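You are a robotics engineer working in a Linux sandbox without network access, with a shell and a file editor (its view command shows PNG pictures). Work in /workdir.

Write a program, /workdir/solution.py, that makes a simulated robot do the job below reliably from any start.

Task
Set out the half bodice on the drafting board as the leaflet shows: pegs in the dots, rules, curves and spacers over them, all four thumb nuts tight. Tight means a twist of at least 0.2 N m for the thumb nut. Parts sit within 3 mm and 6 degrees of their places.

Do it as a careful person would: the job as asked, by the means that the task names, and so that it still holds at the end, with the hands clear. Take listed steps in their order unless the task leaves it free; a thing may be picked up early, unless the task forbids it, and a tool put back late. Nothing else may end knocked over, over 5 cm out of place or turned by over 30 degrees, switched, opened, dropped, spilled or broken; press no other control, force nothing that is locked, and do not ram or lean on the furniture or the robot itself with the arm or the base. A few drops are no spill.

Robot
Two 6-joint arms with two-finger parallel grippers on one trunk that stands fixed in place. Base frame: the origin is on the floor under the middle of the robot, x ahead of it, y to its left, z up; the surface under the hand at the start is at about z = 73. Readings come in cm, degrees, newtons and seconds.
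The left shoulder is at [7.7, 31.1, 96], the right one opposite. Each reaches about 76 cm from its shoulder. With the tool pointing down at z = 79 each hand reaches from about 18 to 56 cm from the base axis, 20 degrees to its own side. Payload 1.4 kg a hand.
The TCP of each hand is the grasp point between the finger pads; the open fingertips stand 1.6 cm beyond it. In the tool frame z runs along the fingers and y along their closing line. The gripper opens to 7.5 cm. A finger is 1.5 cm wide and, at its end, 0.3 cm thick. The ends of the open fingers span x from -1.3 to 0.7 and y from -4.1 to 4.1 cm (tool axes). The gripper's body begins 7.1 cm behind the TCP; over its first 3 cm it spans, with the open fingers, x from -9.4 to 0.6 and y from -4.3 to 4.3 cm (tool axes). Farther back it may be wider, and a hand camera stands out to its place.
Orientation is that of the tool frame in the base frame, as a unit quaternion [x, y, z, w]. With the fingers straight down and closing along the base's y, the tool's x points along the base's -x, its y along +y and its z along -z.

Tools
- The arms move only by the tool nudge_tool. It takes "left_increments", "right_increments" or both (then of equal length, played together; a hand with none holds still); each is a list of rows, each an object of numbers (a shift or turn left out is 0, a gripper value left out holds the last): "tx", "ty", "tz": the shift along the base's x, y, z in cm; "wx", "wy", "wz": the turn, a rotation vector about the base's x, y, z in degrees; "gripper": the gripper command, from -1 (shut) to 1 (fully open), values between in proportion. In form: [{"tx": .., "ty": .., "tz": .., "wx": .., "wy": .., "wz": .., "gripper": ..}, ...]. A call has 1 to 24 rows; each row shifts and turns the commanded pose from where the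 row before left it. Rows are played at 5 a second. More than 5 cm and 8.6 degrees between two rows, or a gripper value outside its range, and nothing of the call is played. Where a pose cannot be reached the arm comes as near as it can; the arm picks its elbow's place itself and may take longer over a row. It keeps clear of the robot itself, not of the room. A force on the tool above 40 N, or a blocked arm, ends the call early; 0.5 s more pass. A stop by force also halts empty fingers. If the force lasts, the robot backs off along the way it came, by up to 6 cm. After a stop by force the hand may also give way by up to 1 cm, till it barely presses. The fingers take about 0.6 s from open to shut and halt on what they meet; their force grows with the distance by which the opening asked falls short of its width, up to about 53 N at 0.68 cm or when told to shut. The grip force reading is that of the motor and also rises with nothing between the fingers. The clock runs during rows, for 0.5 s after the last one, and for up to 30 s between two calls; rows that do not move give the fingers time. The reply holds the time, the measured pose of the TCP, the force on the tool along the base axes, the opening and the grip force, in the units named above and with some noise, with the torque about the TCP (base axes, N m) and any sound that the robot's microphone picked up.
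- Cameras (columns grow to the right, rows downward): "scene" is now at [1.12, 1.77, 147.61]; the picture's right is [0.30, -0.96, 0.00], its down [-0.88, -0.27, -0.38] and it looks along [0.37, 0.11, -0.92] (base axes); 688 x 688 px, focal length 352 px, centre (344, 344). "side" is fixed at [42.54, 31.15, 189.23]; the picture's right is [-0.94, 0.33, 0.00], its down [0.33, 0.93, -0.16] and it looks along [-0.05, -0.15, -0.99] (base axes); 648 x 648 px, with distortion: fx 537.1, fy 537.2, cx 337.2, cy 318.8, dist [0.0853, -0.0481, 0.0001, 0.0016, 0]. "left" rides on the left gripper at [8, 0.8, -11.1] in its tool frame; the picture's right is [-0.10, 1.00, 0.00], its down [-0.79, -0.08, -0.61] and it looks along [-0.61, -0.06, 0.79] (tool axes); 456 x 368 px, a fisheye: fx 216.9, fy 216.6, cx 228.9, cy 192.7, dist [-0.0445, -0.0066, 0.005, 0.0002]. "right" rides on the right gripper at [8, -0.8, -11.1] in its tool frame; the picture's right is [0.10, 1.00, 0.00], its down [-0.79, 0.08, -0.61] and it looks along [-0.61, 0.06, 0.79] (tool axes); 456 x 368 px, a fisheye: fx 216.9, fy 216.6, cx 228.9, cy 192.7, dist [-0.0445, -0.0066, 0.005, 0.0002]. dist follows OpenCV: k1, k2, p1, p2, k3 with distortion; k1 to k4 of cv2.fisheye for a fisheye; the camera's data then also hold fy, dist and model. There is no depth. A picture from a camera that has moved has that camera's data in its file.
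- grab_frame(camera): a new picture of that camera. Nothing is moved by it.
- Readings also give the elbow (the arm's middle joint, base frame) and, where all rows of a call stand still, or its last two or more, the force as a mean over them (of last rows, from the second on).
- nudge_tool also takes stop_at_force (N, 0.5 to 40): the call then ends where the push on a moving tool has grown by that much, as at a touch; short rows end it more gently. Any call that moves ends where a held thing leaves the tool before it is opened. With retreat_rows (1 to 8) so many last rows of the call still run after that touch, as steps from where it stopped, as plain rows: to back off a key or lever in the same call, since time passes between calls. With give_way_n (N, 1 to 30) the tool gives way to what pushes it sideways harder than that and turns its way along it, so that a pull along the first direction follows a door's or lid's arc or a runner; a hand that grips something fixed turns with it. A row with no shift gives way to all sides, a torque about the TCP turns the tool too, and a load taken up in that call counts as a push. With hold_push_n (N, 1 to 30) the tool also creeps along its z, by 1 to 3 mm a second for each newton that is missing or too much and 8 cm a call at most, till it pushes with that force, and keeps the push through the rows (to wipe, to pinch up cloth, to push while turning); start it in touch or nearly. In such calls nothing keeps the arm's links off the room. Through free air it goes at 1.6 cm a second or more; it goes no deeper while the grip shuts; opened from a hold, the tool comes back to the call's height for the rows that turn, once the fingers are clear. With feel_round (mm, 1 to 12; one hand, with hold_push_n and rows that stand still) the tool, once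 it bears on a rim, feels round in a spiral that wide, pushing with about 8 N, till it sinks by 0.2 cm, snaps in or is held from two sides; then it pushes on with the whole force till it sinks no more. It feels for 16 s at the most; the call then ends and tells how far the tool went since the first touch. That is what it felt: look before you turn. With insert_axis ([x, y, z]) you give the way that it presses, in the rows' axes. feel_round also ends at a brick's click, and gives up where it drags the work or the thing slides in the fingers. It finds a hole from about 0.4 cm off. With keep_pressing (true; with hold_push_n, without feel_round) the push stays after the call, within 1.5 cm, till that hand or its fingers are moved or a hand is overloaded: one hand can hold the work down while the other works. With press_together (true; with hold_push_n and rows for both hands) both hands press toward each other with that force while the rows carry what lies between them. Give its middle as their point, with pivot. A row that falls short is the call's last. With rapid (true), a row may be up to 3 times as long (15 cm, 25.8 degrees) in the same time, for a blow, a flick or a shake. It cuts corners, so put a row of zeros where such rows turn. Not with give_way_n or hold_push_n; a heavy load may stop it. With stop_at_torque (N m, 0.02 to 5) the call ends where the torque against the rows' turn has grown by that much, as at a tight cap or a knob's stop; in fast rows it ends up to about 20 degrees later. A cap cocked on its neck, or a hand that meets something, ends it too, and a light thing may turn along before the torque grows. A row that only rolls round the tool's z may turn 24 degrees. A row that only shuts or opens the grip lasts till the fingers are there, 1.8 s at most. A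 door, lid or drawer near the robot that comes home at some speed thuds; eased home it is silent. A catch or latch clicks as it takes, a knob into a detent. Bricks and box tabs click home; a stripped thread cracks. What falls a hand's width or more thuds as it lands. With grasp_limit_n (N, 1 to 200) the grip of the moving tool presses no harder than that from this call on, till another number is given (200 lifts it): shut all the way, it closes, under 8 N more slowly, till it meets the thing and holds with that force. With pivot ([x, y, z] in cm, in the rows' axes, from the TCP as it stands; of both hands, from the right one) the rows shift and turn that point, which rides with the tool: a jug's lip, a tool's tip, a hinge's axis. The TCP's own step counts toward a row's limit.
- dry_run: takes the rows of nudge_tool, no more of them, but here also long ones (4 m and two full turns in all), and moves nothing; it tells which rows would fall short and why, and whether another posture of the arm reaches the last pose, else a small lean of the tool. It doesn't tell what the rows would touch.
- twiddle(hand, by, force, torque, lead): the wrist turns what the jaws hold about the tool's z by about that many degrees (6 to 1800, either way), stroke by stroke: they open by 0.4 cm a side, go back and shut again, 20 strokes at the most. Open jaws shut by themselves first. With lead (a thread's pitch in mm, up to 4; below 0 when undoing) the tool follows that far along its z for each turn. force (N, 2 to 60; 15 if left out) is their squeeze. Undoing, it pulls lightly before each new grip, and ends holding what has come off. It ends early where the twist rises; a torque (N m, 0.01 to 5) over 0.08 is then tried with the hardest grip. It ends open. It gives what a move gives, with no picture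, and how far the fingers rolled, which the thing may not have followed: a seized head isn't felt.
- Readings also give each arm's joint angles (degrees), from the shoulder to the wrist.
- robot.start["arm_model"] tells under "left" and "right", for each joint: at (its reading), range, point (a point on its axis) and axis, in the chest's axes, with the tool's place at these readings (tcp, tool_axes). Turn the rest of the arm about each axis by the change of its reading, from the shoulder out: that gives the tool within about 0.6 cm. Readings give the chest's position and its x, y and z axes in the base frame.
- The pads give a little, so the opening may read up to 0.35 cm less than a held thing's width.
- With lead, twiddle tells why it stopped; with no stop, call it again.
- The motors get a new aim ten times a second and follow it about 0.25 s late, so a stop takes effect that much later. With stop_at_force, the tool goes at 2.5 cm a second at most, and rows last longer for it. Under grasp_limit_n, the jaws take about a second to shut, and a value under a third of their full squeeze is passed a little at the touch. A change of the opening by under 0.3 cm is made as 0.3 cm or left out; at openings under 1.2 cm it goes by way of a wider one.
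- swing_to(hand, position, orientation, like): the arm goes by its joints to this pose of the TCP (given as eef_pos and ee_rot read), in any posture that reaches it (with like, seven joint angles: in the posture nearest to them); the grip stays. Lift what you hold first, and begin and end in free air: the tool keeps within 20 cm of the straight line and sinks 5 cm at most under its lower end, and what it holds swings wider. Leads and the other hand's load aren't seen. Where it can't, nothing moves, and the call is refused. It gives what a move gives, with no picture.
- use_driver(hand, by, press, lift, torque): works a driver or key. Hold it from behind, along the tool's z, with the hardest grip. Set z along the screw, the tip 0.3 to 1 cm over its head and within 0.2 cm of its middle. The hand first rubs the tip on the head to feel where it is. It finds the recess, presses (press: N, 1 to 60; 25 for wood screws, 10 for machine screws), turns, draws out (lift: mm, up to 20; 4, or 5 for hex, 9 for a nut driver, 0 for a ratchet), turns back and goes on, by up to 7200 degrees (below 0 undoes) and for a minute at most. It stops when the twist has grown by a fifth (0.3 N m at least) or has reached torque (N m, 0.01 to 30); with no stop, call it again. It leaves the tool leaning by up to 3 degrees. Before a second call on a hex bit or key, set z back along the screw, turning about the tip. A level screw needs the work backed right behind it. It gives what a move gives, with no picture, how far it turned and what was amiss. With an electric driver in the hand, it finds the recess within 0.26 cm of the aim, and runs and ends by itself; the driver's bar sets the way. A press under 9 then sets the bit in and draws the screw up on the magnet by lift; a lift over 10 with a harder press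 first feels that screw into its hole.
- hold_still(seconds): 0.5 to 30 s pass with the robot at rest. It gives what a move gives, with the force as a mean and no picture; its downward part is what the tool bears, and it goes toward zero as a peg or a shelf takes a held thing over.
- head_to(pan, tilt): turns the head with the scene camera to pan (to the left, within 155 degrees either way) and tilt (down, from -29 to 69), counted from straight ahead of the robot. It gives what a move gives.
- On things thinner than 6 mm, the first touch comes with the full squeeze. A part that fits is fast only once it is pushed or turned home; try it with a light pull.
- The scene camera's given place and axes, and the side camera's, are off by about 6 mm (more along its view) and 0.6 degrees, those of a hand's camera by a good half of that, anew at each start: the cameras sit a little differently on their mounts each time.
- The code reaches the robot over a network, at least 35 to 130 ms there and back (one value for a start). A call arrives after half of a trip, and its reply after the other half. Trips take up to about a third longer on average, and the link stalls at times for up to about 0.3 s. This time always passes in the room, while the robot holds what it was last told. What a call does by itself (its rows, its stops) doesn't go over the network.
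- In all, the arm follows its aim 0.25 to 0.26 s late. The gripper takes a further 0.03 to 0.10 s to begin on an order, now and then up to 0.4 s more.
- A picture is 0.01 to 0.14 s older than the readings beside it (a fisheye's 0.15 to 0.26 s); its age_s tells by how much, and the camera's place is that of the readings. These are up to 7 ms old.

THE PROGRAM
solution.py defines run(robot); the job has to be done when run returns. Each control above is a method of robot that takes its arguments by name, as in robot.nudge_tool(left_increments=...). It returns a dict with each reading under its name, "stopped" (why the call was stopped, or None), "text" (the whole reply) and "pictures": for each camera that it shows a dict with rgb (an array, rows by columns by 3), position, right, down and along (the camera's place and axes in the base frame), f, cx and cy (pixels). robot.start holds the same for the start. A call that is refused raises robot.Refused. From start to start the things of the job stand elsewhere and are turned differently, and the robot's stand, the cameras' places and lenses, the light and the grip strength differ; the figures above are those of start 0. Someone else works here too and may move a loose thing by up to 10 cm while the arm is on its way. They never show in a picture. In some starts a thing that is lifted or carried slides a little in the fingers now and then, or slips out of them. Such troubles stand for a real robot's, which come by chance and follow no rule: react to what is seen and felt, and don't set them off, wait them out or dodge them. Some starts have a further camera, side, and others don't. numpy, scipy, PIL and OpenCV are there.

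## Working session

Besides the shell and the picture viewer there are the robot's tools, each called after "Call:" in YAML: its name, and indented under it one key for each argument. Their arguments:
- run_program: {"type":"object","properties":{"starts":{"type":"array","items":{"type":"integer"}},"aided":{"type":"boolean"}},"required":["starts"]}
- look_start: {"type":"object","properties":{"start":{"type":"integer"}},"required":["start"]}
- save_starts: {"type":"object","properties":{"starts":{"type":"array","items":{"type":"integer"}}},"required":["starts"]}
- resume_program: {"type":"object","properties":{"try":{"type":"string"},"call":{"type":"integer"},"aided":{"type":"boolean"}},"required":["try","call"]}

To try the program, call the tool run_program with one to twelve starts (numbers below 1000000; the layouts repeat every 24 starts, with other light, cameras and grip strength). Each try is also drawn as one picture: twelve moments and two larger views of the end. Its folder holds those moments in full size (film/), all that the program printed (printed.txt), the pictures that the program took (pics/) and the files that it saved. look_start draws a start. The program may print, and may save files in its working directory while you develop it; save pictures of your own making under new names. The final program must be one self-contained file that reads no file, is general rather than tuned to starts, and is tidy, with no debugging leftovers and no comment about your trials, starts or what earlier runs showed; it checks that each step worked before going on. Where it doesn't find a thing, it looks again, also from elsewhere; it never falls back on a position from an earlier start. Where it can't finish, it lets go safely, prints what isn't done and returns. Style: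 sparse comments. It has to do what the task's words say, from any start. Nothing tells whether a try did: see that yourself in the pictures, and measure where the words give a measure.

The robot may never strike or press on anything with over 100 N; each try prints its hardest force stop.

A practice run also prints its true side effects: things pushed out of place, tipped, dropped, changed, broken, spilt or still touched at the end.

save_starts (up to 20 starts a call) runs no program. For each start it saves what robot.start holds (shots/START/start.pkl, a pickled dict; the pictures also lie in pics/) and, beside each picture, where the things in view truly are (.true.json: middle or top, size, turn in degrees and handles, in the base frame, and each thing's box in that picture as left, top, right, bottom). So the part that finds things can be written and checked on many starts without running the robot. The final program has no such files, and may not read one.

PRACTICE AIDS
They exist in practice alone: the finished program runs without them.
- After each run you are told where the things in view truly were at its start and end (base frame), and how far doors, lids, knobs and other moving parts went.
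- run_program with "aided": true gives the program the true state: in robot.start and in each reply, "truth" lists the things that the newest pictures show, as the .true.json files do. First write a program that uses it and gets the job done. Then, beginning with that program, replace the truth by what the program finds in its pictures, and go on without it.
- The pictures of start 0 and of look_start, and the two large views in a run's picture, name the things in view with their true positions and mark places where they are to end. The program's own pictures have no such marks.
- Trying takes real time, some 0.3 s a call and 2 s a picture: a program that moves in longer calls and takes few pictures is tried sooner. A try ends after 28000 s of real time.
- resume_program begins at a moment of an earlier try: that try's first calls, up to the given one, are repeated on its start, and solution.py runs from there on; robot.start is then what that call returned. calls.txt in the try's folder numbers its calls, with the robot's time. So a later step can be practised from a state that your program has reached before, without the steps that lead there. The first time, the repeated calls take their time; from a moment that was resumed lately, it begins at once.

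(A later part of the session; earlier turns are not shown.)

View /workdir/v/a.png

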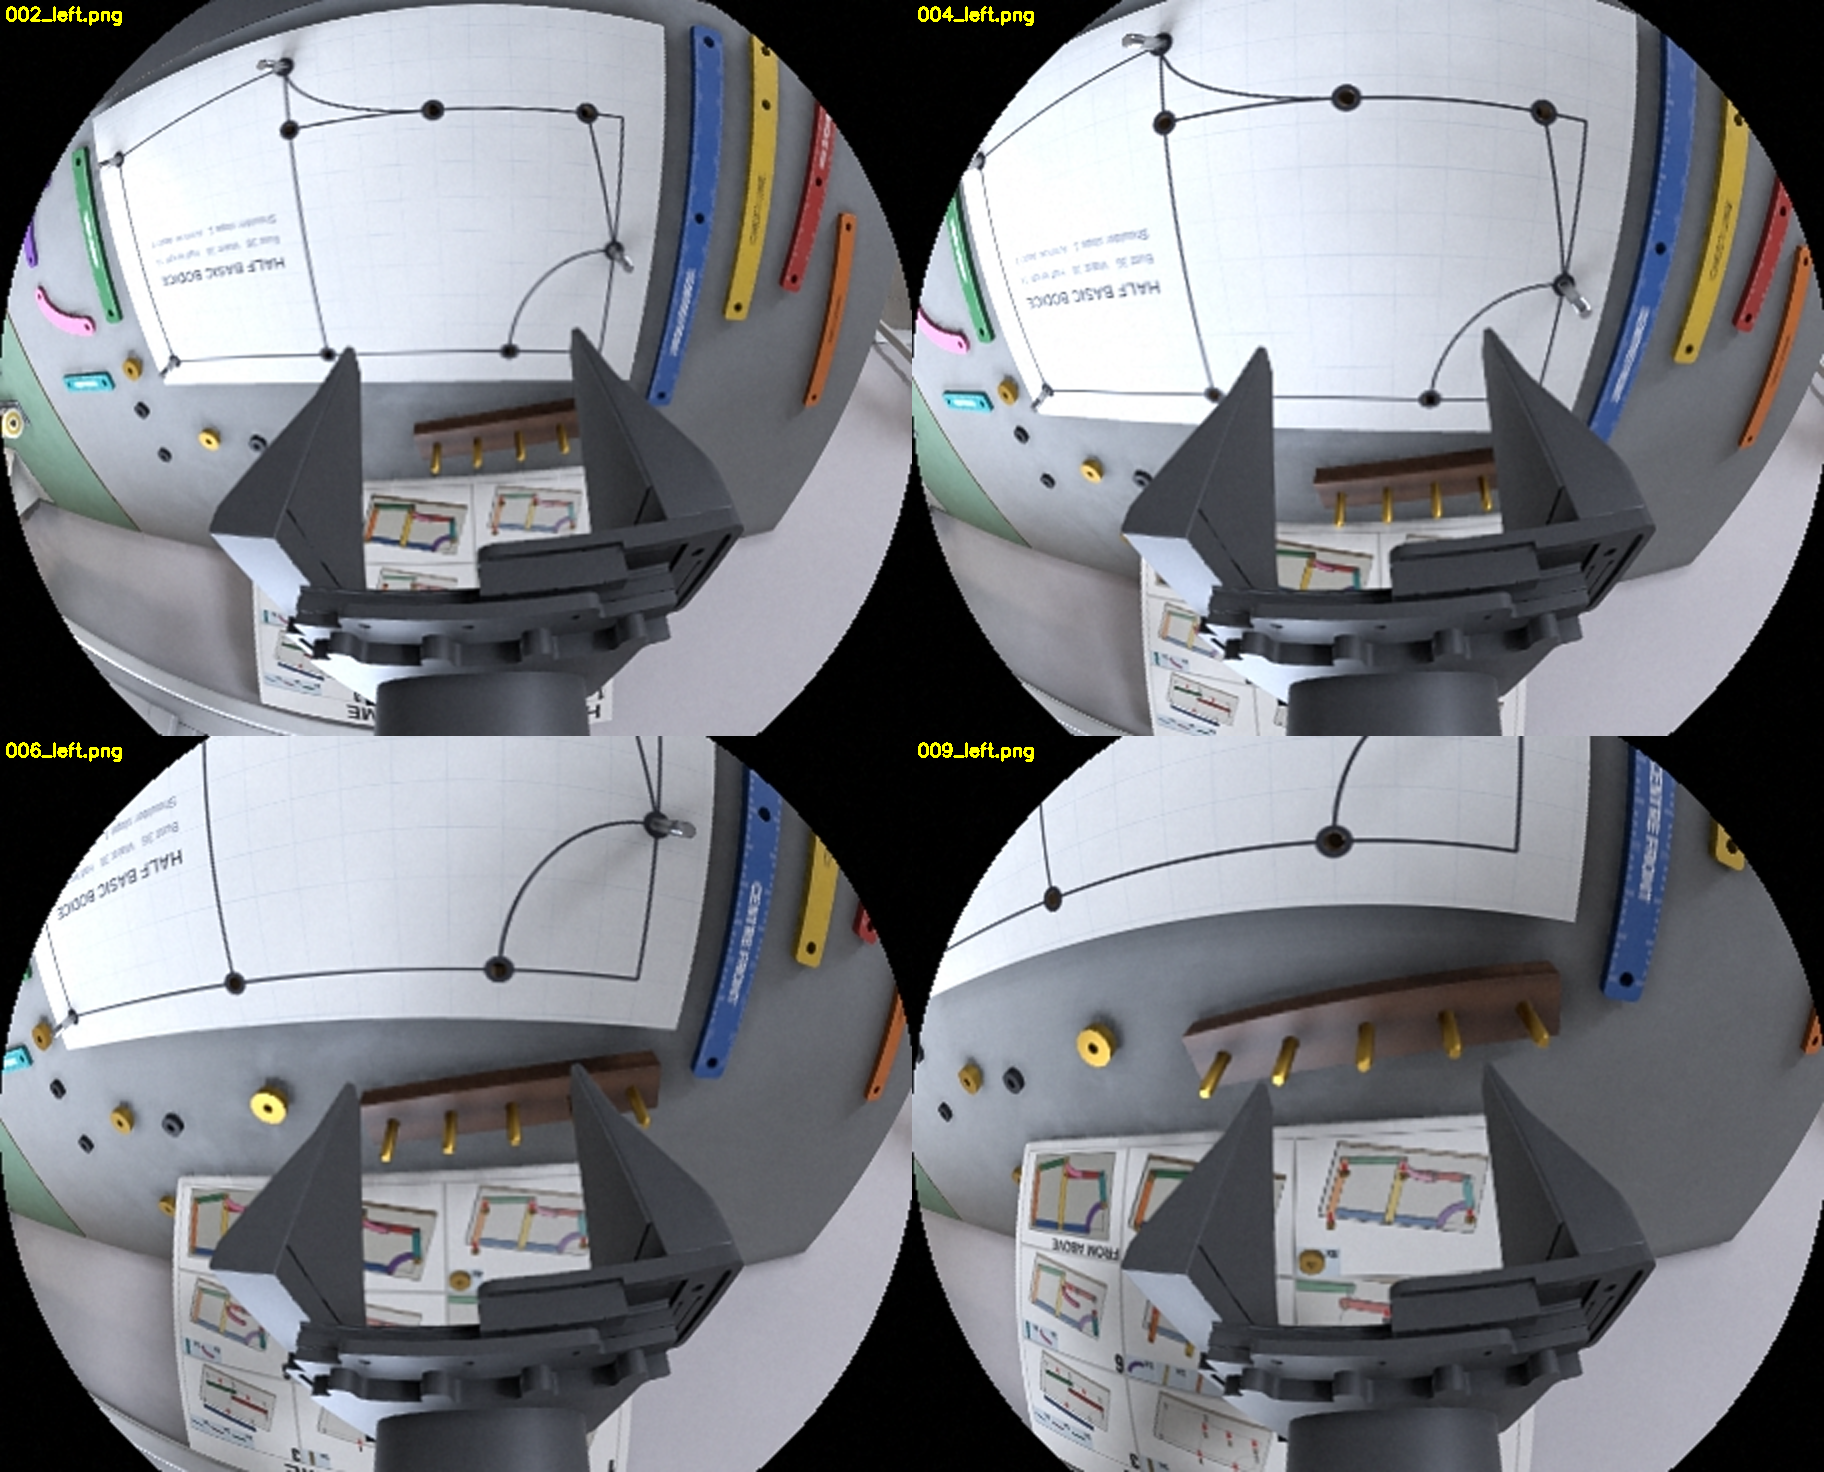

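View /workdir/v/b.png

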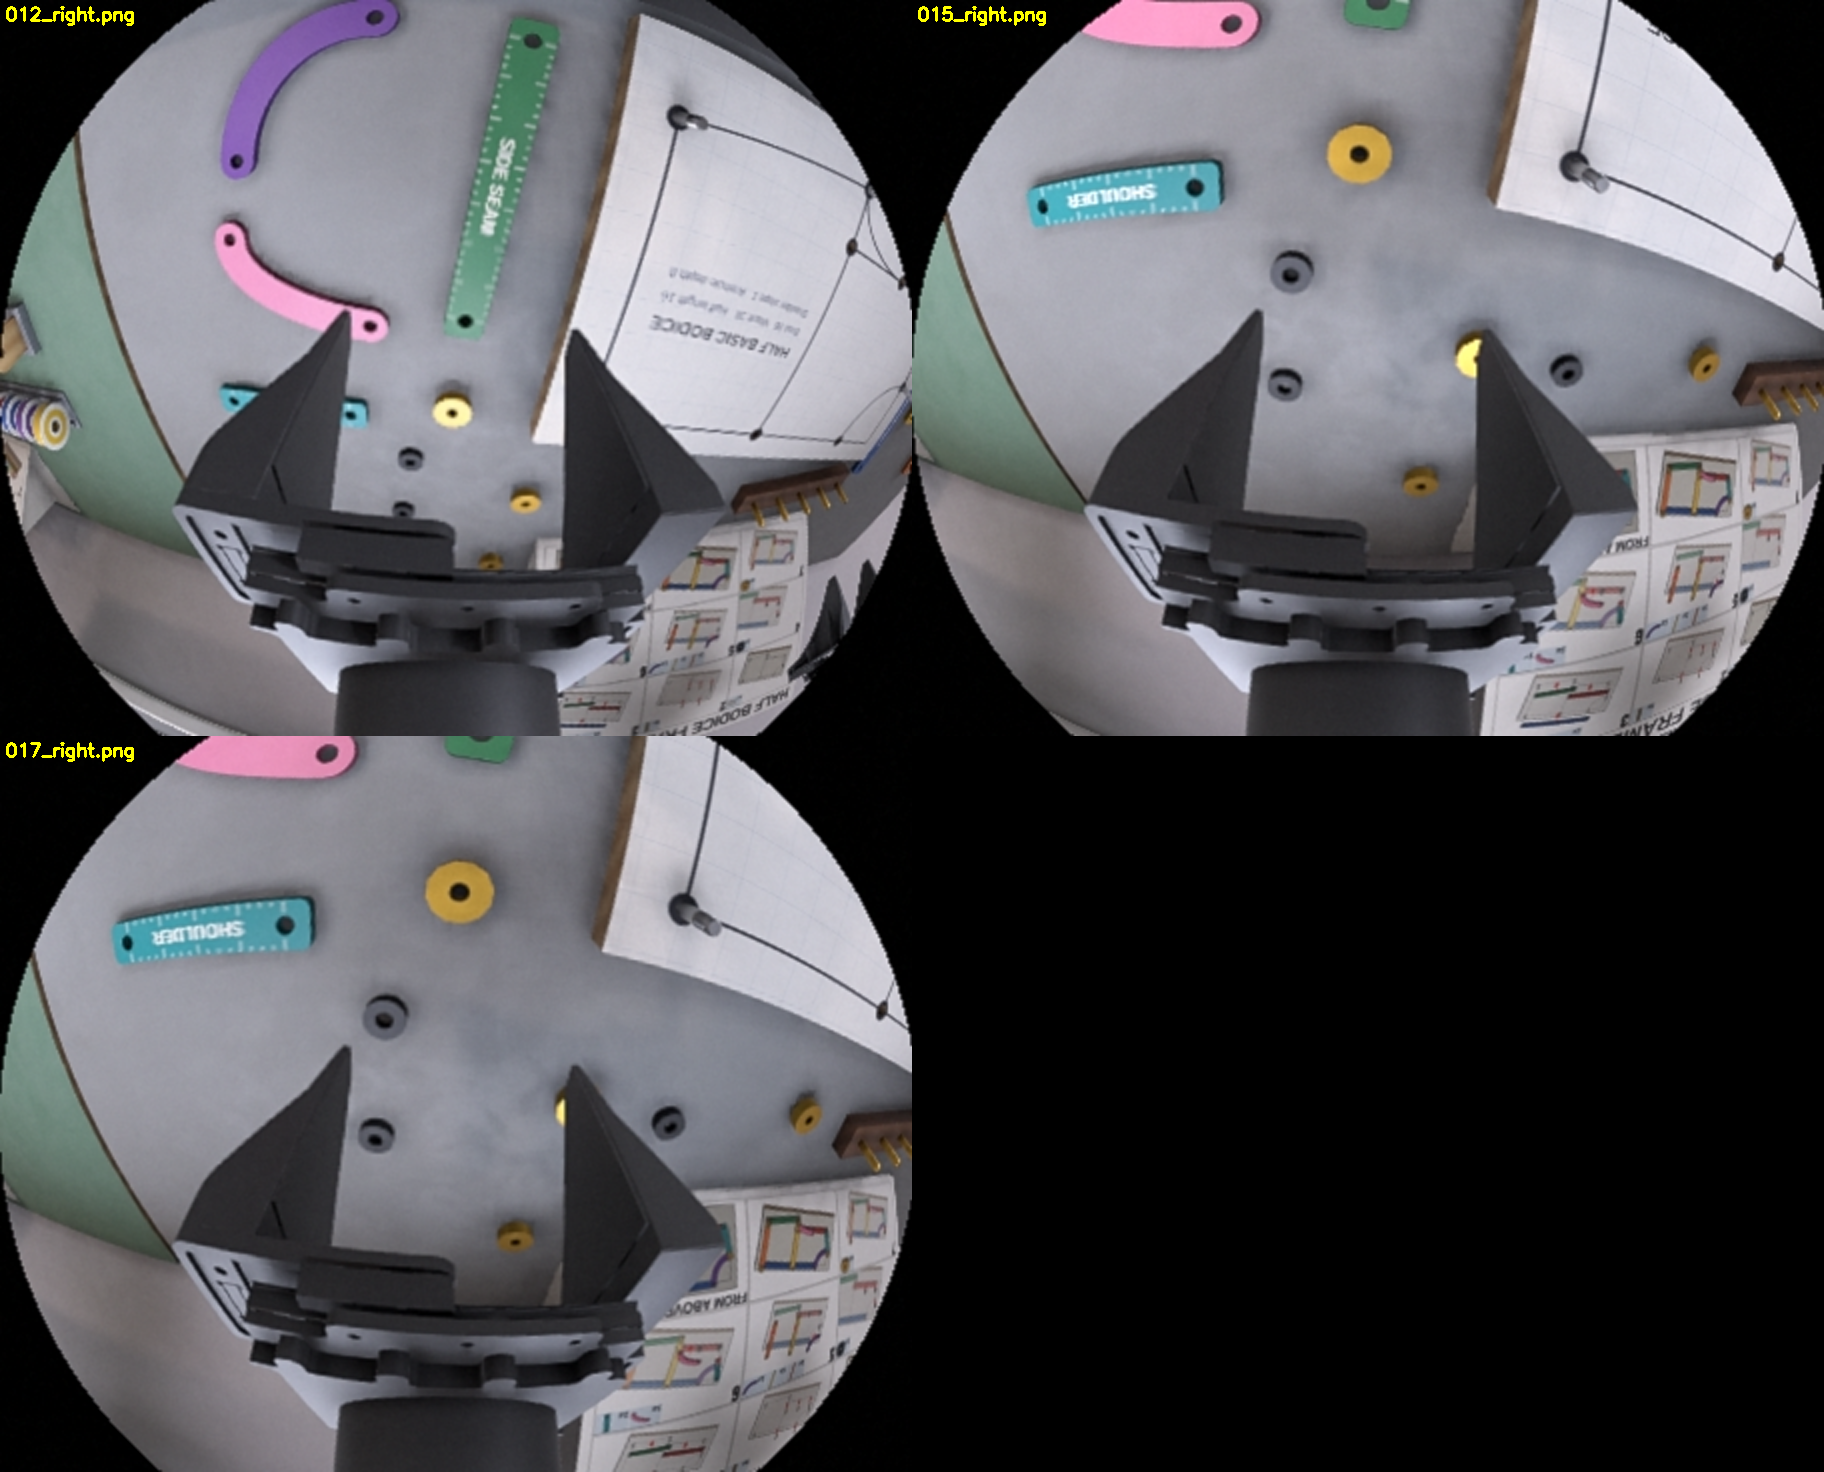

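```bash
cd /workdir; cat > kin.py <<'E'
import numpy as np
from scipy.spatial.transform import Rotation as Rot
def rot(v): return Rot.from_rotvec(v).as_matrix()
def rotvec(R): return Rot.from_matrix(R).as_rotvec()
def pose(R,p):
    T=np.eye(4);T[:3,:3]=R;T[:3,3]=p;return T
def inv(T): return pose(T[:3,:3].T,-T[:3,:3].T@T[:3,3])
DOWN=np.diag([-1.,1,-1])
def down(yaw): return rot([0,0,np.radians(yaw)])@DOWN
class Kin:
    def __init__(s,start,h):
        m=start['arm_model'][h]; k=[0,1,3,4,5,6]
        s.q0=np.radians(m['at'])[k]; s.lim=np.radians(m['range'])[k]
        s.pt=np.array(m['point'])[k]+start['chest position']; a=np.array(m['axis'])[k]; s.ax=a/np.linalg.norm(a,axis=1)[:,None]
        s.T0=pose(Rot.from_matrix(np.array(m['tool_axes']).T).as_matrix(),np.array(m['tcp'])+start['chest position'])
    def fk(s,q,full=False):
        T=np.eye(4);A=[];P=[]
        for i in range(6):
            A.append(T[:3,:3]@s.ax[i]);P.append(T[:3,:3]@s.pt[i]+T[:3,3])
            R=rot(s.ax[i]*(q[i]-s.q0[i]));T=T@pose(R,s.pt[i]-R@s.pt[i])
        T=T@s.T0
        if not full: return T
        A=np.array(A);P=np.array(P)
        return T,np.vstack([np.cross(A,T[:3,3]-P).T,A.T]),A,P
    def ik(s,T,q):
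        q=np.array(q,float)
        for _ in range(40):
            F,J,_,_=s.fk(q,True)
            e=np.r_[T[:3,3]-F[:3,3],rotvec(T[:3,:3]@F[:3,:3].T)]
            d=np.linalg.solve(J,e); q+=d*min(1,0.3/np.abs(d).max()) if np.abs(d).max()>0 else 0
            if np.abs(d).max()<1e-7:break
        return q
def tcp(r,h): return pose(Rot.from_quat(r[h+'_ee_rot']).as_matrix(),r[h+'_eef_pos'])
def joints(r,h): return np.radians(r[h+'_joint angles'])[[0,1,3,4,5,6]]
E
cat > exp1.py <<'E'
import pickle
def run(robot):
    s=robot.start; log=[]
    cmd={h:tcp(s,h) for h in('left','right')}
    def go(tag,still=0,**tg):
        n=1;D={}
        for h,T in tg.items():
            d=T[:3,3]-cmd[h][:3,3];w=np.degrees(rotvec(T[:3,:3]@cmd[h][:3,:3].T));D[h]=(d,w)
            n=int(max(n,np.ceil(np.linalg.norm(d)/3),np.ceil(np.linalg.norm(w)/8)));cmd[h]=T
        r=robot.nudge_tool(**{h+'_increments':[dict(zip(['tx','ty','tz','wx','wy','wz'],map(float,np.r_[d,w]/n)))]*n+[{}]*still for h,(d,w) in D.items()})
        log.append((tag,dict(cmd),r));return r
    def pic(h):
        r=robot.grab_frame(camera=h);log.append(('pic',dict(cmd),r))
    L=np.array([38,25,84.]);Rr=np.array([30,-10,84.])
    go('init',left=pose(DOWN,L),right=pose(DOWN,Rr))
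    for i in range(6): go('wait',left=pose(DOWN,L),right=pose(DOWN,Rr))
    for ax in range(3):
        for v in list(np.arange(1,9))+list(np.arange(7,-9,-1))+list(np.arange(-7,1)):
            d=np.eye(3)[ax]*v*0.2
            go(f'ax{ax}',left=pose(DOWN,L+d),right=pose(DOWN,Rr+d))
    for v in list(np.arange(1,7))+list(np.arange(5,-7,-1))+list(np.arange(-5,1)):
        go('yaw',left=pose(down(v),L),right=pose(down(v),Rr))
    go('park',right=pose(DOWN,[25,-30,95]))
    rng=np.random.default_rng(0)
    for h,ys in(('left',(10,38)),('right',(-8,18))):
        for i in range(30):
            p=[rng.uniform(26,48),rng.uniform(*ys),rng.uniform(83,92)]
            go('rnd',3,**{h:pose(down(rng.uniform(-80,80)),p)});pic(h)
        go('park',**{h:pose(DOWN,[25,50 if h=='left' else -30,95])})
    pickle.dump((s,log),open('log.pkl','wb'))
E
cat kin.py exp1.py > solution.py
```

```text
(no output)
```

Call:
run_program:
  starts: [0,1]

```text
start 0: the program ran to its end; ended at 281 s after 250 calls; force stops 0; side effects: none; picture: runs/004_start0/film.png
truly, at the start (base frame, cm): drafting board middle [31.7, 17.3, 75.9], turned -93.0 degrees; brass peg middle [52.7, 38.1, 75.8], turned 99.0 degrees; brass peg middle [53.3, 34.2, 75.8], turned 99.0 degrees; brass peg middle [53.9, 30.2, 75.8], turned 99.0 degrees; brass peg middle [54.5, 26.3, 75.8], turned 99.0 degrees; brass peg middle [55.1, 22.3, 75.8], turned 99.0 degrees; blue centre line rule middle [34.4, 45.2, 73.4], turned -3.0 degrees; red armhole line rule middle [27.7, 58.7, 73.4], turned -7.0 degrees; green side seam rule middle [27.6, -11.7, 73.4], turned -6.0 degrees; yellow chest line rule middle [29.1, 51.3, 73.4], turned 178.0 degrees; orange waist line rule middle [42.0,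 66.0, 73.4], turned 8.0 degrees; purple neckline curve middle [21.8, -23.1, 73.4], turned -95.0 degrees; teal shoulder rule middle [45.5, -26.1, 73.4], turned -92.0 degrees; pink armhole curve middle [34.3, -23.6, 73.4], turned -97.0 degrees; black spacer middle [56.1, 1.0, 73.4], turned 151.0 degrees; black spacer middle [58.7, -17.0, 73.4], turned 103.0 degrees
truly, at the end (base frame, cm): drafting board middle [31.7, 17.3, 75.9], turned -93.0 degrees; brass peg middle [52.7, 38.1, 75.8], turned 99.0 degrees; brass peg middle [53.3, 34.2, 75.8], turned 99.0 degrees; brass peg middle [53.9, 30.2, 75.8], turned 99.0 degrees; brass peg middle [54.5, 26.3, 75.8], turned 99.0 degrees; brass peg middle [55.1, 22.3, 75.8], turned 99.0 degrees; blue centre line rule middle [34.4, 45.2, 73.4], turned -3.0 degrees; red armhole line rule middle [27.7, 58.7, 73.4], turned -7.0 degrees; green side seam rule middle [27.6, -11.7, 73.4], turned -6.0 degrees; yellow chest line rule middle [29.1, 51.3, 73.4], turned 178.0 degrees; orange waist line rule middle [42.0, 66.0, 73.4], turned 8.0 degrees; purple neckline curve middle [21.8, -23.1, 73.4], turned -95.0 degrees; teal shoulder rule middle [45.5, -26.1, 73.4], turned -92.0 degrees; pink armhole curve middle [34.3, -23.6, 73.4], turned -97.0 degrees; black spacer middle [56.1, 1.0, 73.4], turned 151.0 degrees; black spacer middle [58.7, -17.0, 73.4], turned 103.0 degrees

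start 1: the program ran to its end; ended at 275 s after 250 calls; force stops 1, the hardest at 40 N; side effects: none; picture: runs/004_start1/film.png
truly, at the start (base frame, cm): drafting board middle [37.1, 5.7, 75.9], turned -89.0 degrees; brass peg middle [57.1, 29.6, 75.8], turned 106.0 degrees; brass peg middle [58.2, 25.7, 75.8], turned 106.0 degrees; brass peg middle [59.3, 21.9, 75.8], turned 106.0 degrees; brass peg middle [60.5, 18.1, 75.8], turned 106.0 degrees; brass peg middle [61.6, 14.2, 75.8], turned 106.0 degrees; blue centre line rule middle [43.6, 35.9, 73.4], turned -3.0 degrees; red armhole line rule middle [36.4, 47.8, 73.4], turned 1.0 degrees; green side seam rule middle [32.0, -22.9, 73.4], turned -4.0 degrees; yellow chest line rule middle [43.2, 42.4, 73.4], turned -177.0 degrees; orange waist line rule middle [39.8, 59.7, 73.4], turned -21.0 degrees; purple neckline curve middle [28.4, -33.3, 73.4], turned -90.0 degrees; teal shoulder rule middle [51.4, -26.7, 73.4], turned 84.0 degrees; pink armhole curve middle [47.1, -42.6, 73.4], turned 126.0 degrees; black spacer middle [56.1, -12.1, 73.4], turned -28.0 degrees; black spacer middle [56.2, 3.5, 73.4], turned 136.0 degrees
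truly, at the end (base frame, cm): drafting board middle [37.0, 5.5, 75.9], turned -89.0 degrees; brass peg middle [57.1, 29.6, 75.8], turned 106.0 degrees; brass peg middle [58.2, 25.7, 75.8], turned 106.0 degrees; brass peg middle [59.3, 21.9, 75.8], turned 106.0 degrees; brass peg middle [60.5, 18.1, 75.8], turned 106.0 degrees; brass peg middle [61.6, 14.2, 75.8], turned 106.0 degrees; blue centre line rule middle [43.6, 35.9, 73.4], turned -3.0 degrees; red armhole line rule middle [36.4, 47.8, 73.4], turned 1.0 degrees; green side seam rule middle [32.0, -22.9, 73.4], turned -4.0 degrees; yellow chest line rule middle [43.2, 42.4, 73.4], turned -177.0 degrees; orange waist line rule middle [39.8, 59.7, 73.4], turned -21.0 degrees; purple neckline curve middle [28.4, -33.3, 73.4], turned -90.0 degrees; teal shoulder rule middle [51.4, -26.7, 73.4], turned 84.0 degrees; pink armhole curve middle [47.1, -42.6, 73.4], turned 126.0 degrees; black spacer middle [56.1, -12.1, 73.4], turned -28.0 degrees; black spacer middle [56.2, 3.5, 73.4], turned 136.0 degrees
```

```bash
ls /workdir/runs
```

```text
003_start0
004_start0
004_start1
```

```bash
cd /workdir; cat > an1.py <<'E'
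import pickle,sys
from kin import *
np.set_printoptions(precision=2,suppress=True,linewidth=200)
s,log=pickle.load(open(sys.argv[1]+'/log.pkl','rb'))
for i,(tag,cmd,r) in enumerate(log):
    if r.get('stopped'): print(i,tag,r['stopped'],cmd['left'][:3,3],cmd['right'][:3,3],r['text'])
h=sys.argv[2]
K=Kin(s,h)
for i,(tag,cmd,r) in enumerate(log[:int(sys.argv[3])]):
    if tag=='pic':continue
    q=joints(r,h);qc=K.ik(cmd[h],q);T=tcp(r,h)
    qm=K.ik(T,q)
    print(tag,r['time_s'],cmd[h][:3,3],'e',T[:3,3]-cmd[h][:3,3],'q',np.degrees(q),'dq',np.degrees(qm-qc),np.array(r[h+'_ft_force']))
E
python3 an1.py runs/004_start1 left 0; python3 an1.py runs/004_start0 left 72
```

```text
203 rnd stopped in row 4 (right hand): the force on the tool passed its limit at 40 N (the readings are from after the stop); the commanded pose is now the measured one [25. 50. 95.] [35.14 13.57 83.09] time_s: 213.6
left_eef_pos: [24.84, 50.21, 94.99]
left_ee_rot: [-0.002, 1.0, 0.008, 0.001]
left_ft_force: [-0.4, 0.4, 0.5]
left_moment: [0.03, -0.02, 0.01]
left_gripper_width: 7.5
left_grasp_force: 0.1
left_joint angles: [-40.7, 7.6, 0.0, 103.3, 68.4, 90.6, -40.5]
left_elbow: [10.19, 33.6, 122.2]
right_eef_pos: [30.56, 11.69, 77.57]
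right_ee_rot: [-0.429, 0.903, -0.002, -0.009]
right_ft_force: [-3.8, -6.8, -0.7]
right_moment: [0.03, -0.01, -0.02]
right_gripper_width: 7.5
right_grasp_force: 0.0
right_joint angles: [58.7, 79.0, 0.0, 23.6, 78.3, 89.7, 7.9]
right_elbow: [20.5, -6.18, 101.0]
right joints allow a turn about the tool's z of: [110.0, -130.0]
chest position: [0.01, -0.0, 96.01]
chest axes: [[1.0, 0.0, 0.0], [0.0, 1.0, 0.0], [0.0, 0.0, 1.0]]
head pan, tilt: [2.8, 60.4]
stops so far: 1, the hardest at 40 N
stopped in row 4 (right hand): the force on the tool passed its limit at 40 N (the readings are from after the stop); the commanded pose is now the measured one
init 2.6 [38. 25. 84.] e [-0.88  0.23  0.24] q [  7.6  26.8 103.8  50.7  89.7   6.4] dq [-0.2  -0.87  0.98  1.11 -0.38 -1.46] [-5.8  1.4  0.4]
wait 3.4 [38. 25. 84.] e [-0.59  0.07  0.21] q [  7.7  26.9 103.6  50.3  89.7   7.4] dq [-0.09 -0.67  0.65  0.78 -0.33 -0.44] [-5.9  1.  -0.1]
wait 4.2 [38. 25. 84.] e [-0.58  0.06  0.21] q [  7.7  26.9 103.6  50.3  89.7   7.4] dq [-0.08 -0.64  0.62  0.79 -0.33 -0.43] [-6.5  1.2 -0.3]
wait 5.0 [38. 25. 84.] e [-0.57  0.06  0.22] q [  7.7  26.9 103.6  50.3  89.7   7.4] dq [-0.08 -0.64  0.58  0.82 -0.33 -0.43] [-6.5  2.6  1.1]
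wait 5.8 [38. 25. 84.] e [-0.56  0.05  0.22] q [  7.7  26.9 103.5  50.3  89.7   7.4] dq [-0.07 -0.61  0.55  0.83 -0.33 -0.42] [-5.7  1.8  1. ]
wait 6.6 [38. 25. 84.] e [-0.56  0.05  0.22] q [  7.7  26.9 103.5  50.3  89.7   7.4] dq [-0.07 -0.61  0.55  0.83 -0.33 -0.42] [-6.2  2.1 -0.6]
wait 7.4 [38. 25. 84.] e [-0.55  0.05  0.22] q [  7.7  26.9 103.5  50.3  89.7   7.4] dq [-0.07 -0.59  0.52  0.84 -0.33 -0.42] [-6.   0.9  0.3]
ax0 8.2 [38.2 25.  84. ] e [-0.59  0.05  0.26] q [  7.7  27.1 103.2  50.3  89.7   7.4] dq [-0.11 -0.93  0.88  0.57 -0.42 -0.35] [-5.8  1.1  0.3]
ax0 9.0 [38.4 25.  84. ] e [-0.51  0.02  0.25] q [  7.7  27.4 102.6  50.3  89.7   7.4] dq [-0.06 -0.85  0.78  0.48 -0.4  -0.41] [-7.2  1.5 -0.5]
ax0 9.8 [38.6 25.  84. ] e [-0.45  0.01  0.27] q [  7.7  27.8 102.1  50.3  89.7   7.4] dq [-0.05 -0.96  0.85  0.29 -0.37 -0.39] [-6.3  0.6  0.4]
ax0 10.6 [38.8 25.  84. ] e [-0.27 -0.03  0.33] q [  7.6  28.1 101.3  50.4  89.7   7.4] dq [-0.05 -1.07  0.79 -0.01 -0.42 -0.39] [-7.1  1.  -0.3]
ax0 11.4 [39. 25. 84.] e [-0.2  -0.07  0.31] q [  7.6  28.5 100.7  50.4  89.7   7.4] dq [ 0.06 -1.    0.71 -0.1  -0.3  -0.29] [-7.   1.3 -0.6]
ax0 12.2 [39.2 25.  84. ] e [-0.06 -0.12  0.31] q [ 7.6 29.  99.9 50.4 89.7  7.4] dq [ 0.11 -0.91  0.55 -0.25 -0.27 -0.23] [-7.   0.4 -0.3]
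ax0 13.0 [39.4 25.  84. ] e [-0.05 -0.1   0.25] q [ 7.6 29.5 99.3 50.6 89.7  7.4] dq [ 0.07 -0.84  0.6  -0.37 -0.27 -0.16] [-7.1  0.8  0.3]
ax0 13.8 [39.6 25.  84. ] e [-0.08 -0.09  0.18] q [ 7.6 29.9 98.8 50.8 89.7  7.3] dq [ 0.05 -0.74  0.63 -0.39 -0.28 -0.18] [-7.9  0.3 -0.3]
ax0 14.6 [39.4 25.  84. ] e [ 0.14 -0.12  0.2 ] q [ 7.6 29.9 98.8 50.8 89.7  7.4] dq [ 0.05 -0.32 -0.08 -0.1  -0.28 -0.17] [-3.2  0.9 -0.6]
ax0 15.4 [39.2 25.  84. ] e [ 0.35 -0.12  0.2 ] q [ 7.6 29.9 98.8 50.7 89.7  7.4] dq [ 0.02 -0.01 -0.59 -0.01 -0.27 -0.21] [-1.4  0.6  0.6]
ax0 16.1 [39. 25. 84.] e [ 0.55 -0.12  0.21] q [ 7.6 29.8 98.8 50.7 89.7  7.4] dq [-0.02  0.37 -1.21  0.23 -0.27 -0.25] [1.7 0.2 0.9]
ax0 16.9 [38.8 25.  84. ] e [ 0.44 -0.13  0.07] q [ 7.7 29.8 99.4 50.7 89.7  7.4] dq [ 0.    0.69 -1.28  0.43 -0.33 -0.34] [ 4.1 -0.8  0.9]
ax0 17.7 [38.6 25.  84. ] e [ 0.23 -0.12 -0.16] q [  7.7  29.8 100.   50.7  89.7   7.4] dq [-0.    1.01 -1.08  0.49 -0.4  -0.35] [ 4.3 -0.6  0.7]
ax0 18.6 [38.4 25.  84. ] e [ 0.02 -0.03 -0.34] q [  7.7  29.8 100.7  50.7  89.7   7.4] dq [-0.09  1.37 -1.05  0.79 -0.38 -0.43] [ 6.1 -1.1 -0.3]
ax0 19.4 [38.2 25.  84. ] e [-0.07 -0.01 -0.5 ] q [  7.7  29.7 101.2  50.6  89.7   7.4] dq [-0.07  1.77 -1.16  0.97 -0.32 -0.42] [ 6.9 -0.8 -1.4]
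ax0 20.2 [38. 25. 84.] e [-0.09  0.03 -0.52] q [  7.7  29.4 101.8  50.5  89.7   7.4] dq [-0.14  1.85 -1.19  1.03 -0.34 -0.49] [ 7.8 -0.4 -1.1]
ax0 21.0 [37.8 25.  84. ] e [-0.07  0.03 -0.49] q [  7.7  29.  102.4  50.3  89.7   7.4] dq [-0.14  1.86 -1.27  1.1  -0.34 -0.49] [ 6.  -1.  -1.1]
ax0 21.8 [37.6 25.  84. ] e [-0.06  0.03 -0.48] q [  7.7  28.7 102.9  50.1  89.7   7.4] dq [-0.15  1.87 -1.3   1.12 -0.34 -0.5 ] [ 6.8 -1.3 -1.4]
ax0 22.6 [37.4 25.  84. ] e [-0.07  0.08 -0.46] q [  7.7  28.2 103.5  49.9  89.7   7.4] dq [-0.22  1.82 -1.26  1.13 -0.34 -0.57] [ 6.   0.1 -1.5]
ax0 23.4 [37.2 25.  84. ] e [-0.06  0.09 -0.44] q [  7.7  27.8 104.1  49.7  89.7   7.4] dq [-0.24  1.81 -1.29  1.17 -0.34 -0.59] [ 7.  -0.6 -0.7]
ax0 24.1 [37. 25. 84.] e [ 0.    0.09 -0.42] q [  7.8  27.5 104.5  49.6  89.7   7.4] dq [-0.24  1.91 -1.48  1.26 -0.34 -0.71] [ 6.1 -0.8 -1.2]
ax0 25.0 [36.8 25.  84. ] e [ 0.    0.13 -0.4 ] q [  7.8  27.  105.1  49.4  89.7   7.4] dq [-0.3   1.78 -1.34  1.14 -0.32 -0.77] [ 5.7  0.2 -0.9]
ax0 25.8 [36.6 25.  84. ] e [-0.08  0.13 -0.44] q [  7.8  26.7 105.8  49.2  89.7   7.5] dq [-0.32  1.77 -1.18  1.1  -0.34 -0.56] [ 6.8  0.  -1.5]
ax0 26.5 [36.4 25.  84. ] e [ 0.01  0.15 -0.38] q [  7.8  26.3 106.2  49.   89.7   7.5] dq [-0.37  1.77 -1.35  1.16 -0.33 -0.6 ] [ 7.1  0.5 -0.8]
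ax0 27.3 [36.6 25.  84. ] e [-0.2   0.14 -0.39] q [  7.8  26.3 106.2  49.   89.7   7.5] dq [-0.31  1.39 -0.75  0.94 -0.33 -0.54] [ 5.4  0.1 -1.6]
ax0 28.1 [36.8 25.  84. ] e [-0.4   0.14 -0.39] q [  7.8  26.4 106.2  49.1  89.7   7.5] dq [-0.26  1.01 -0.18  0.75 -0.33 -0.49] [ 1.5  0.4 -2. ]
ax0 29.0 [37. 25. 84.] e [-0.6   0.13 -0.39] q [  7.8  26.4 106.2  49.1  89.7   7.5] dq [-0.21  0.73  0.26  0.7  -0.34 -0.44] [-0.2  0.9 -1.5]
ax0 29.8 [37.2 25.  84. ] e [-0.79  0.13 -0.38] q [  7.8  26.4 106.1  49.1  89.7   7.5] dq [-0.16  0.36  0.8   0.53 -0.34 -0.4 ] [-3.1  0.9 -1.9]
ax0 30.6 [37.4 25.  84. ] e [-0.43  0.07 -0.1 ] q [  7.8  26.4 105.3  49.1  89.7   7.5] dq [-0.13 -0.05  0.5   0.32 -0.33 -0.48] [-4.9  1.3  0. ]
ax0 31.4 [37.6 25.  84. ] e [-0.37  0.04  0.01] q [  7.8  26.4 104.8  49.1  89.7   7.5] dq [-0.14 -0.36  0.61  0.15 -0.4  -0.37] [-5.1  0.7 -0.2]
ax0 32.2 [37.8 25.  84. ] e [-0.18  0.01  0.2 ] q [  7.8  26.5 104.2  49.2  89.7   7.5] dq [-0.08 -0.78  0.63 -0.13 -0.31 -0.42] [-6.9 -0.2 -0.3]
ax0 33.0 [38. 25. 84.] e [-0.13  0.    0.22] q [  7.7  26.7 103.6  49.2  89.7   7.5] dq [-0.12 -0.91  0.75 -0.36 -0.39 -0.35] [-6.1  1.3  0.6]
ax1 33.8 [38.  25.2 84. ] e [-0.08 -0.11  0.25] q [  7.6  26.7 103.6  49.2  89.7   7.5] dq [ 0.02 -0.82  0.53 -0.23 -0.39 -0.09] [-6.9 -0.3 -0.2]
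ax1 34.6 [38.  25.4 84. ] e [-0.07 -0.28  0.25] q [  7.5  26.7 103.6  49.2  89.7   7.5] dq [ 0.28 -0.76  0.44 -0.2  -0.4   0.17] [-6.4  0.6  0.4]
ax1 35.4 [38.  25.6 84. ] e [-0.06 -0.45  0.23] q [  7.5  26.7 103.6  49.2  89.7   7.4] dq [ 0.54 -0.68  0.37 -0.2  -0.4   0.43] [-5.4 -0.8 -0.6]
ax1 36.1 [38.  25.8 84. ] e [-0.03 -0.46  0.24] q [  7.2  26.7 103.5  49.2  89.7   7.1] dq [ 0.55 -0.63  0.27 -0.15 -0.4   0.44] [-6.8 -0.2 -1.4]
ax1 36.9 [38. 26. 84.] e [ 0.01 -0.4   0.25] q [  6.8  26.7 103.5  49.2  89.7   6.7] dq [ 0.49 -0.57  0.16 -0.08 -0.29  0.49] [-5.3  0.3 -0.1]
ax1 37.7 [38.  26.2 84. ] e [ 0.02 -0.41  0.24] q [  6.5  26.7 103.5  49.2  89.7   6.4] dq [ 0.52 -0.54  0.13 -0.09 -0.29  0.4 ] [-4.7 -2.1  0. ]
ax1 38.5 [38.  26.4 84. ] e [ 0.06 -0.44  0.25] q [  6.2  26.7 103.5  49.2  89.7   6.1] dq [ 0.56 -0.47  0.   -0.02 -0.29  0.44] [-3.2 -0.2  0. ]
ax1 39.3 [38.  26.6 84. ] e [ 0.09 -0.5   0.25] q [  6.   26.7 103.5  49.2  89.7   5.8] dq [ 0.64 -0.41 -0.1   0.02 -0.29  0.53] [-3.2 -0.2  0.4]
ax1 40.1 [38.  26.4 84. ] e [ 0.09 -0.29  0.25] q [  6.   26.7 103.5  49.2  89.7   5.8] dq [ 0.33 -0.44 -0.04 -0.   -0.3   0.1 ] [-3.7 -0.4  0.8]
ax1 40.9 [38.  26.2 84. ] e [ 0.09 -0.13  0.25] q [  6.   26.8 103.5  49.2  89.7   5.8] dq [ 0.08 -0.47  0.   -0.02 -0.29 -0.15] [-4.8  0.   0.9]
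ax1 41.7 [38. 26. 84.] e [ 0.06 -0.05  0.26] q [  6.2  26.8 103.5  49.2  89.7   5.9] dq [-0.02 -0.56  0.1  -0.04 -0.29 -0.37] [-4.6  0.2  0. ]
ax1 42.5 [38.  25.8 84. ] e [0.06 0.12 0.26] q [  6.3  26.8 103.5  49.2  89.7   5.9] dq [-0.29 -0.59  0.16 -0.06 -0.29 -0.63] [-6.1  0.9 -0.6]
ax1 43.3 [38.  25.6 84. ] e [0.06 0.23 0.24] q [  6.4  26.8 103.4  49.2  89.7   6.2] dq [-0.47 -0.6   0.23 -0.12 -0.29 -0.7 ] [-5.2  2.5  0.3]
ax1 44.1 [38.  25.4 84. ] e [0.04 0.23 0.24] q [  6.7  26.8 103.4  49.2  89.7   6.5] dq [-0.47 -0.64  0.29 -0.14 -0.29 -0.7 ] [-6.5  2.1  0.2]
ax1 44.9 [38.  25.2 84. ] e [0.04 0.28 0.27] q [  7.   26.8 103.4  49.2  89.7   6.8] dq [-0.6  -0.7   0.3  -0.11 -0.4  -0.82] [-5.3  2.5 -0.1]
ax1 45.7 [38. 25. 84.] e [0.02 0.26 0.26] q [  7.3  26.8 103.4  49.3  89.7   7.1] dq [-0.56 -0.73  0.37 -0.15 -0.4  -0.79] [-6.1  2.1 -0.2]
ax1 46.5 [38.  24.8 84. ] e [0.   0.23 0.27] q [  7.7  26.8 103.4  49.2  89.7   7.4] dq [-0.51 -0.77  0.41 -0.16 -0.39 -0.73] [-5.7  1.9 -0.4]
ax1 47.2 [38.  24.6 84. ] e [-0.01  0.26  0.25] q [  8.   26.9 103.4  49.2  89.7   7.7] dq [-0.55 -0.78  0.48 -0.22 -0.39 -0.78] [-5.9  2.7  0.2]
ax1 48.0 [38.  24.4 84. ] e [-0.06  0.23  0.24] q [  8.3  26.9 103.3  49.3  89.7   8.1] dq [-0.49 -0.87  0.63 -0.29 -0.39 -0.72] [-6.8  2.1 -1. ]
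ax1 48.8 [38.  24.2 84. ] e [-0.08  0.26  0.17] q [  8.5  27.1 103.2  49.3  89.7   8.4] dq [-0.54 -0.75  0.65 -0.31 -0.4  -0.76] [-5.8  1.6  0.3]
ax1 49.6 [38. 24. 84.] e [0.02 0.22 0.25] q [  8.9  27.1 103.   49.4  89.7   8.7] dq [-0.49 -0.73  0.4  -0.19 -0.38 -0.72] [-6.9  3.1 -0.1]
ax1 50.4 [38.  23.8 84. ] e [0.07 0.22 0.29] q [  9.2  27.2 102.7  49.5  89.7   9. ] dq [-0.5  -0.67  0.21 -0.07 -0.38 -0.73] [-8.1  1.8  0.8]
ax1 51.2 [38.  23.6 84. ] e [0.02 0.2  0.3 ] q [  9.5  27.2 102.7  49.6  89.7   9.3] dq [-0.45 -0.77  0.35 -0.1  -0.38 -0.68] [-7.   2.   0.1]
ax1 52.2 [38.  23.4 84. ] e [0.02 0.21 0.28] q [  9.8  27.4 102.6  49.6  89.7   9.6] dq [-0.48 -0.66  0.25 -0.   -0.39 -0.7 ] [-6.5  2.5  0.2]
ax1 53.0 [38.  23.6 84. ] e [0.04 0.   0.3 ] q [  9.8  27.4 102.5  49.6  89.7   9.7] dq [-0.17 -0.67  0.19 -0.05 -0.37 -0.28] [-5.2  0.6  0.4]
ax1 53.8 [38.  23.8 84. ] e [ 0.09 -0.12  0.29] q [  9.7  27.4 102.5  49.6  89.7   9.6] dq [-0.01 -0.53 -0.    0.   -0.38 -0.01] [-4.7  1.4  0.4]
ax1 54.6 [38. 24. 84.] e [ 0.1  -0.2   0.28] q [  9.5  27.4 102.5  49.6  89.7   9.6] dq [ 0.1  -0.48 -0.05  0.01 -0.38  0.21] [-5.1  0.2  0.2]
ax1 55.4 [38.  24.2 84. ] e [ 0.11 -0.37  0.28] q [  9.5  27.4 102.5  49.6  89.7   9.4] dq [ 0.38 -0.4  -0.18  0.05 -0.38  0.27] [-4.4 -1.3  0.4]
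ax1 56.3 [38.  24.4 84. ] e [ 0.13 -0.39  0.3 ] q [  9.2  27.4 102.5  49.6  89.7   9.1] dq [ 0.41 -0.38 -0.26  0.12 -0.38  0.3 ] [-3.9  0.1  0.8]
ax1 57.0 [38.  24.6 84. ] e [ 0.14 -0.47  0.27] q [  9.   27.4 102.5  49.6  89.7   8.9] dq [ 0.53 -0.31 -0.29  0.08 -0.38  0.42] [-3.4 -0.8 -0.1]
ax1 57.9 [38.  24.8 84. ] e [ 0.2  -0.51  0.3 ] q [  8.7  27.4 102.5  49.5  89.7   8.7] dq [ 0.58 -0.21 -0.52  0.21 -0.38  0.47] [-2.2 -0.5  1.2]
ax1 58.7 [38. 25. 84.] e [ 0.22 -0.46  0.27] q [  8.4  27.3 102.5  49.5  89.7   8.3] dq [ 0.5  -0.17 -0.52  0.16 -0.39  0.39] [-0.8 -0.7  1.1]
ax2 59.5 [38.  25.  84.2] e [ 0.21 -0.45  0.07] q [  8.4  27.3 102.5  49.6  89.7   8.2] dq [ 0.49  0.01 -0.27 -0.25 -0.39  0.37] [-0.7 -1.7  0.4]
```

```bash
cd /workdir; python3 -c "import matplotlib; print(matplotlib.__version__)"; which gcc g++ cc; python3 --version; pip list 2>/dev/null
```

```text
Python 3.13.15Traceback (most recent call last):
  File "<string>", line 1, in <module>
    import matplotlib; print(matplotlib.__version__)
    ^^^^^^^^^^^^^^^^^
ModuleNotFoundError: No module named 'matplotlib'
which: no gcc in (/usr/local/sbin:/usr/local/bin:/usr/sbin:/usr/bin:/sbin:/bin)
which: no g++ in (/usr/local/sbin:/usr/local/bin:/usr/sbin:/usr/bin:/sbin:/bin)
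which: no cc in (/usr/local/sbin:/usr/local/bin:/usr/sbin:/usr/bin:/sbin:/bin)
```

```bash
cd /workdir; cat > cam.py <<'E'
import cv2
from kin import *
class Cam:
    def __init__(s,p):
        s.rgb=p['rgb'];s.img=p['rgb'].astype(np.float32)
        s.f=np.array([p['f'],p.get('fy',p['f'])]);s.c=np.array([p['cx'],p['cy']])
        s.k=np.array(p['dist']) if p.get('model')=='fisheye' else None
        s.T=pose(Rot.from_matrix(np.c_[p['right'],p['down'],p['along']]).as_matrix(),p['position'])
    def proj(s,X):
        if s.k is None: return X[...,:2]/X[...,2:]*s.f+s.c
        r=np.hypot(X[...,0],X[...,1])+1e-9;t=np.arctan2(r,X[...,2]);t2=t*t;k=s.k
        d=t*(1+t2*(k[0]+t2*(k[1]+t2*(k[2]+t2*k[3]))))
        return X[...,:2]*(d/r)[...,None]*s.f+s.c
    def ray(s,uv):
        m=(np.asarray(uv,float)-s.c)/s.f;d=np.linalg.norm(m,axis=-1)+1e-9
        if s.k is None: t=np.arctan(d)
        else:
            t=d.copy();k=s.k
            for _ in range(8): t2=t*t;t=d/(1+t2*(k[0]+t2*(k[1]+t2*(k[2]+t2*k[3]))))
        return np.concatenate([m*(np.sin(t)/d)[...,None],np.cos(t)[...,None]],-1)
def tf(T,X): return np.asarray(X,float)@T[:3,:3].T+T[:3,3]
def ortho(c,Tc,x0,x1,y0,y1,z,res):
    X,Y=np.meshgrid(np.arange(x0,x1,res),np.arange(y1,y0,-res))
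    uv=c.proj(tf(Tc,np.stack([X,Y,np.full_like(X,z)],-1))).astype(np.float32)
    return cv2.remap(c.img,uv[...,0],uv[...,1],cv2.INTER_CUBIC)
def save(n,a): cv2.imwrite(n,np.clip(a,0,255).astype(np.uint8)[...,::-1])
E
cat > an2.py <<'E'
import pickle,sys
from cam import *
from scipy.optimize import least_squares
np.set_printoptions(precision=2,suppress=True,linewidth=200)
I=2.54
# board frame: x along length toward the waist, y toward the centre line, origin mid of pattern
uv=np.array([(3,0),(9,0),(1,7.5),(5,7.5),(9,7.5),(0,3.5),(9,9.5),(16,8.5),(16,0)])
D=np.c_[(uv[:,0]-8)*I,(4.75-uv[:,1])*I,np.zeros(9)]
log=pickle.load(open('runs/003_start0/log.pkl','rb'))
pics=[r['pictures']['left'] for t,r in log if t=='pic left']
c=Cam(pics[0])
px=np.array([(509,351),(328,354),(587,113),(433,110),(289,130),(613,248),(285,67),(119,159),(174,362)])/2-0.25
B=pose(rot([0,0,np.radians(-93)]),[31.7,17.3,75])
T0=inv(c.T)@B
def f(x): return (c.proj(tf(T0@pose(rot(x[:3]),x[3:]),D))-px).ravel()
r=least_squares(f,np.zeros(6));print(r.x,r.fun.reshape(-1,2))
T=T0@pose(rot(r.x[:3]),r.x[3:])
o=ortho(c,T,-26,26,-17,17,0,0.03)
for d in D: cv2.circle(o,(int((d[0]+26)/.03),int((17-d[1])/.03)),25,(255,0,0))
cv2.rectangle(o,(int(2.5/.03),int(2/.03)),(int(49.5/.03),int(32/.03)),(255,0,0))
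save('v/a.png',o)
E
python3 an2.py
```

```text
[ 0.    0.03 -0.01 -0.36  0.12 -0.12] [[ 0.28 -0.18]
 [ 0.07  0.24]
 [-0.6  -0.14]
 [ 0.03 -0.14]
 [ 0.44 -0.24]
 [ 0.03  0.65]
 [-0.18 -0.11]
 [-0.25  0.06]
 [ 0.09 -0.18]]
```

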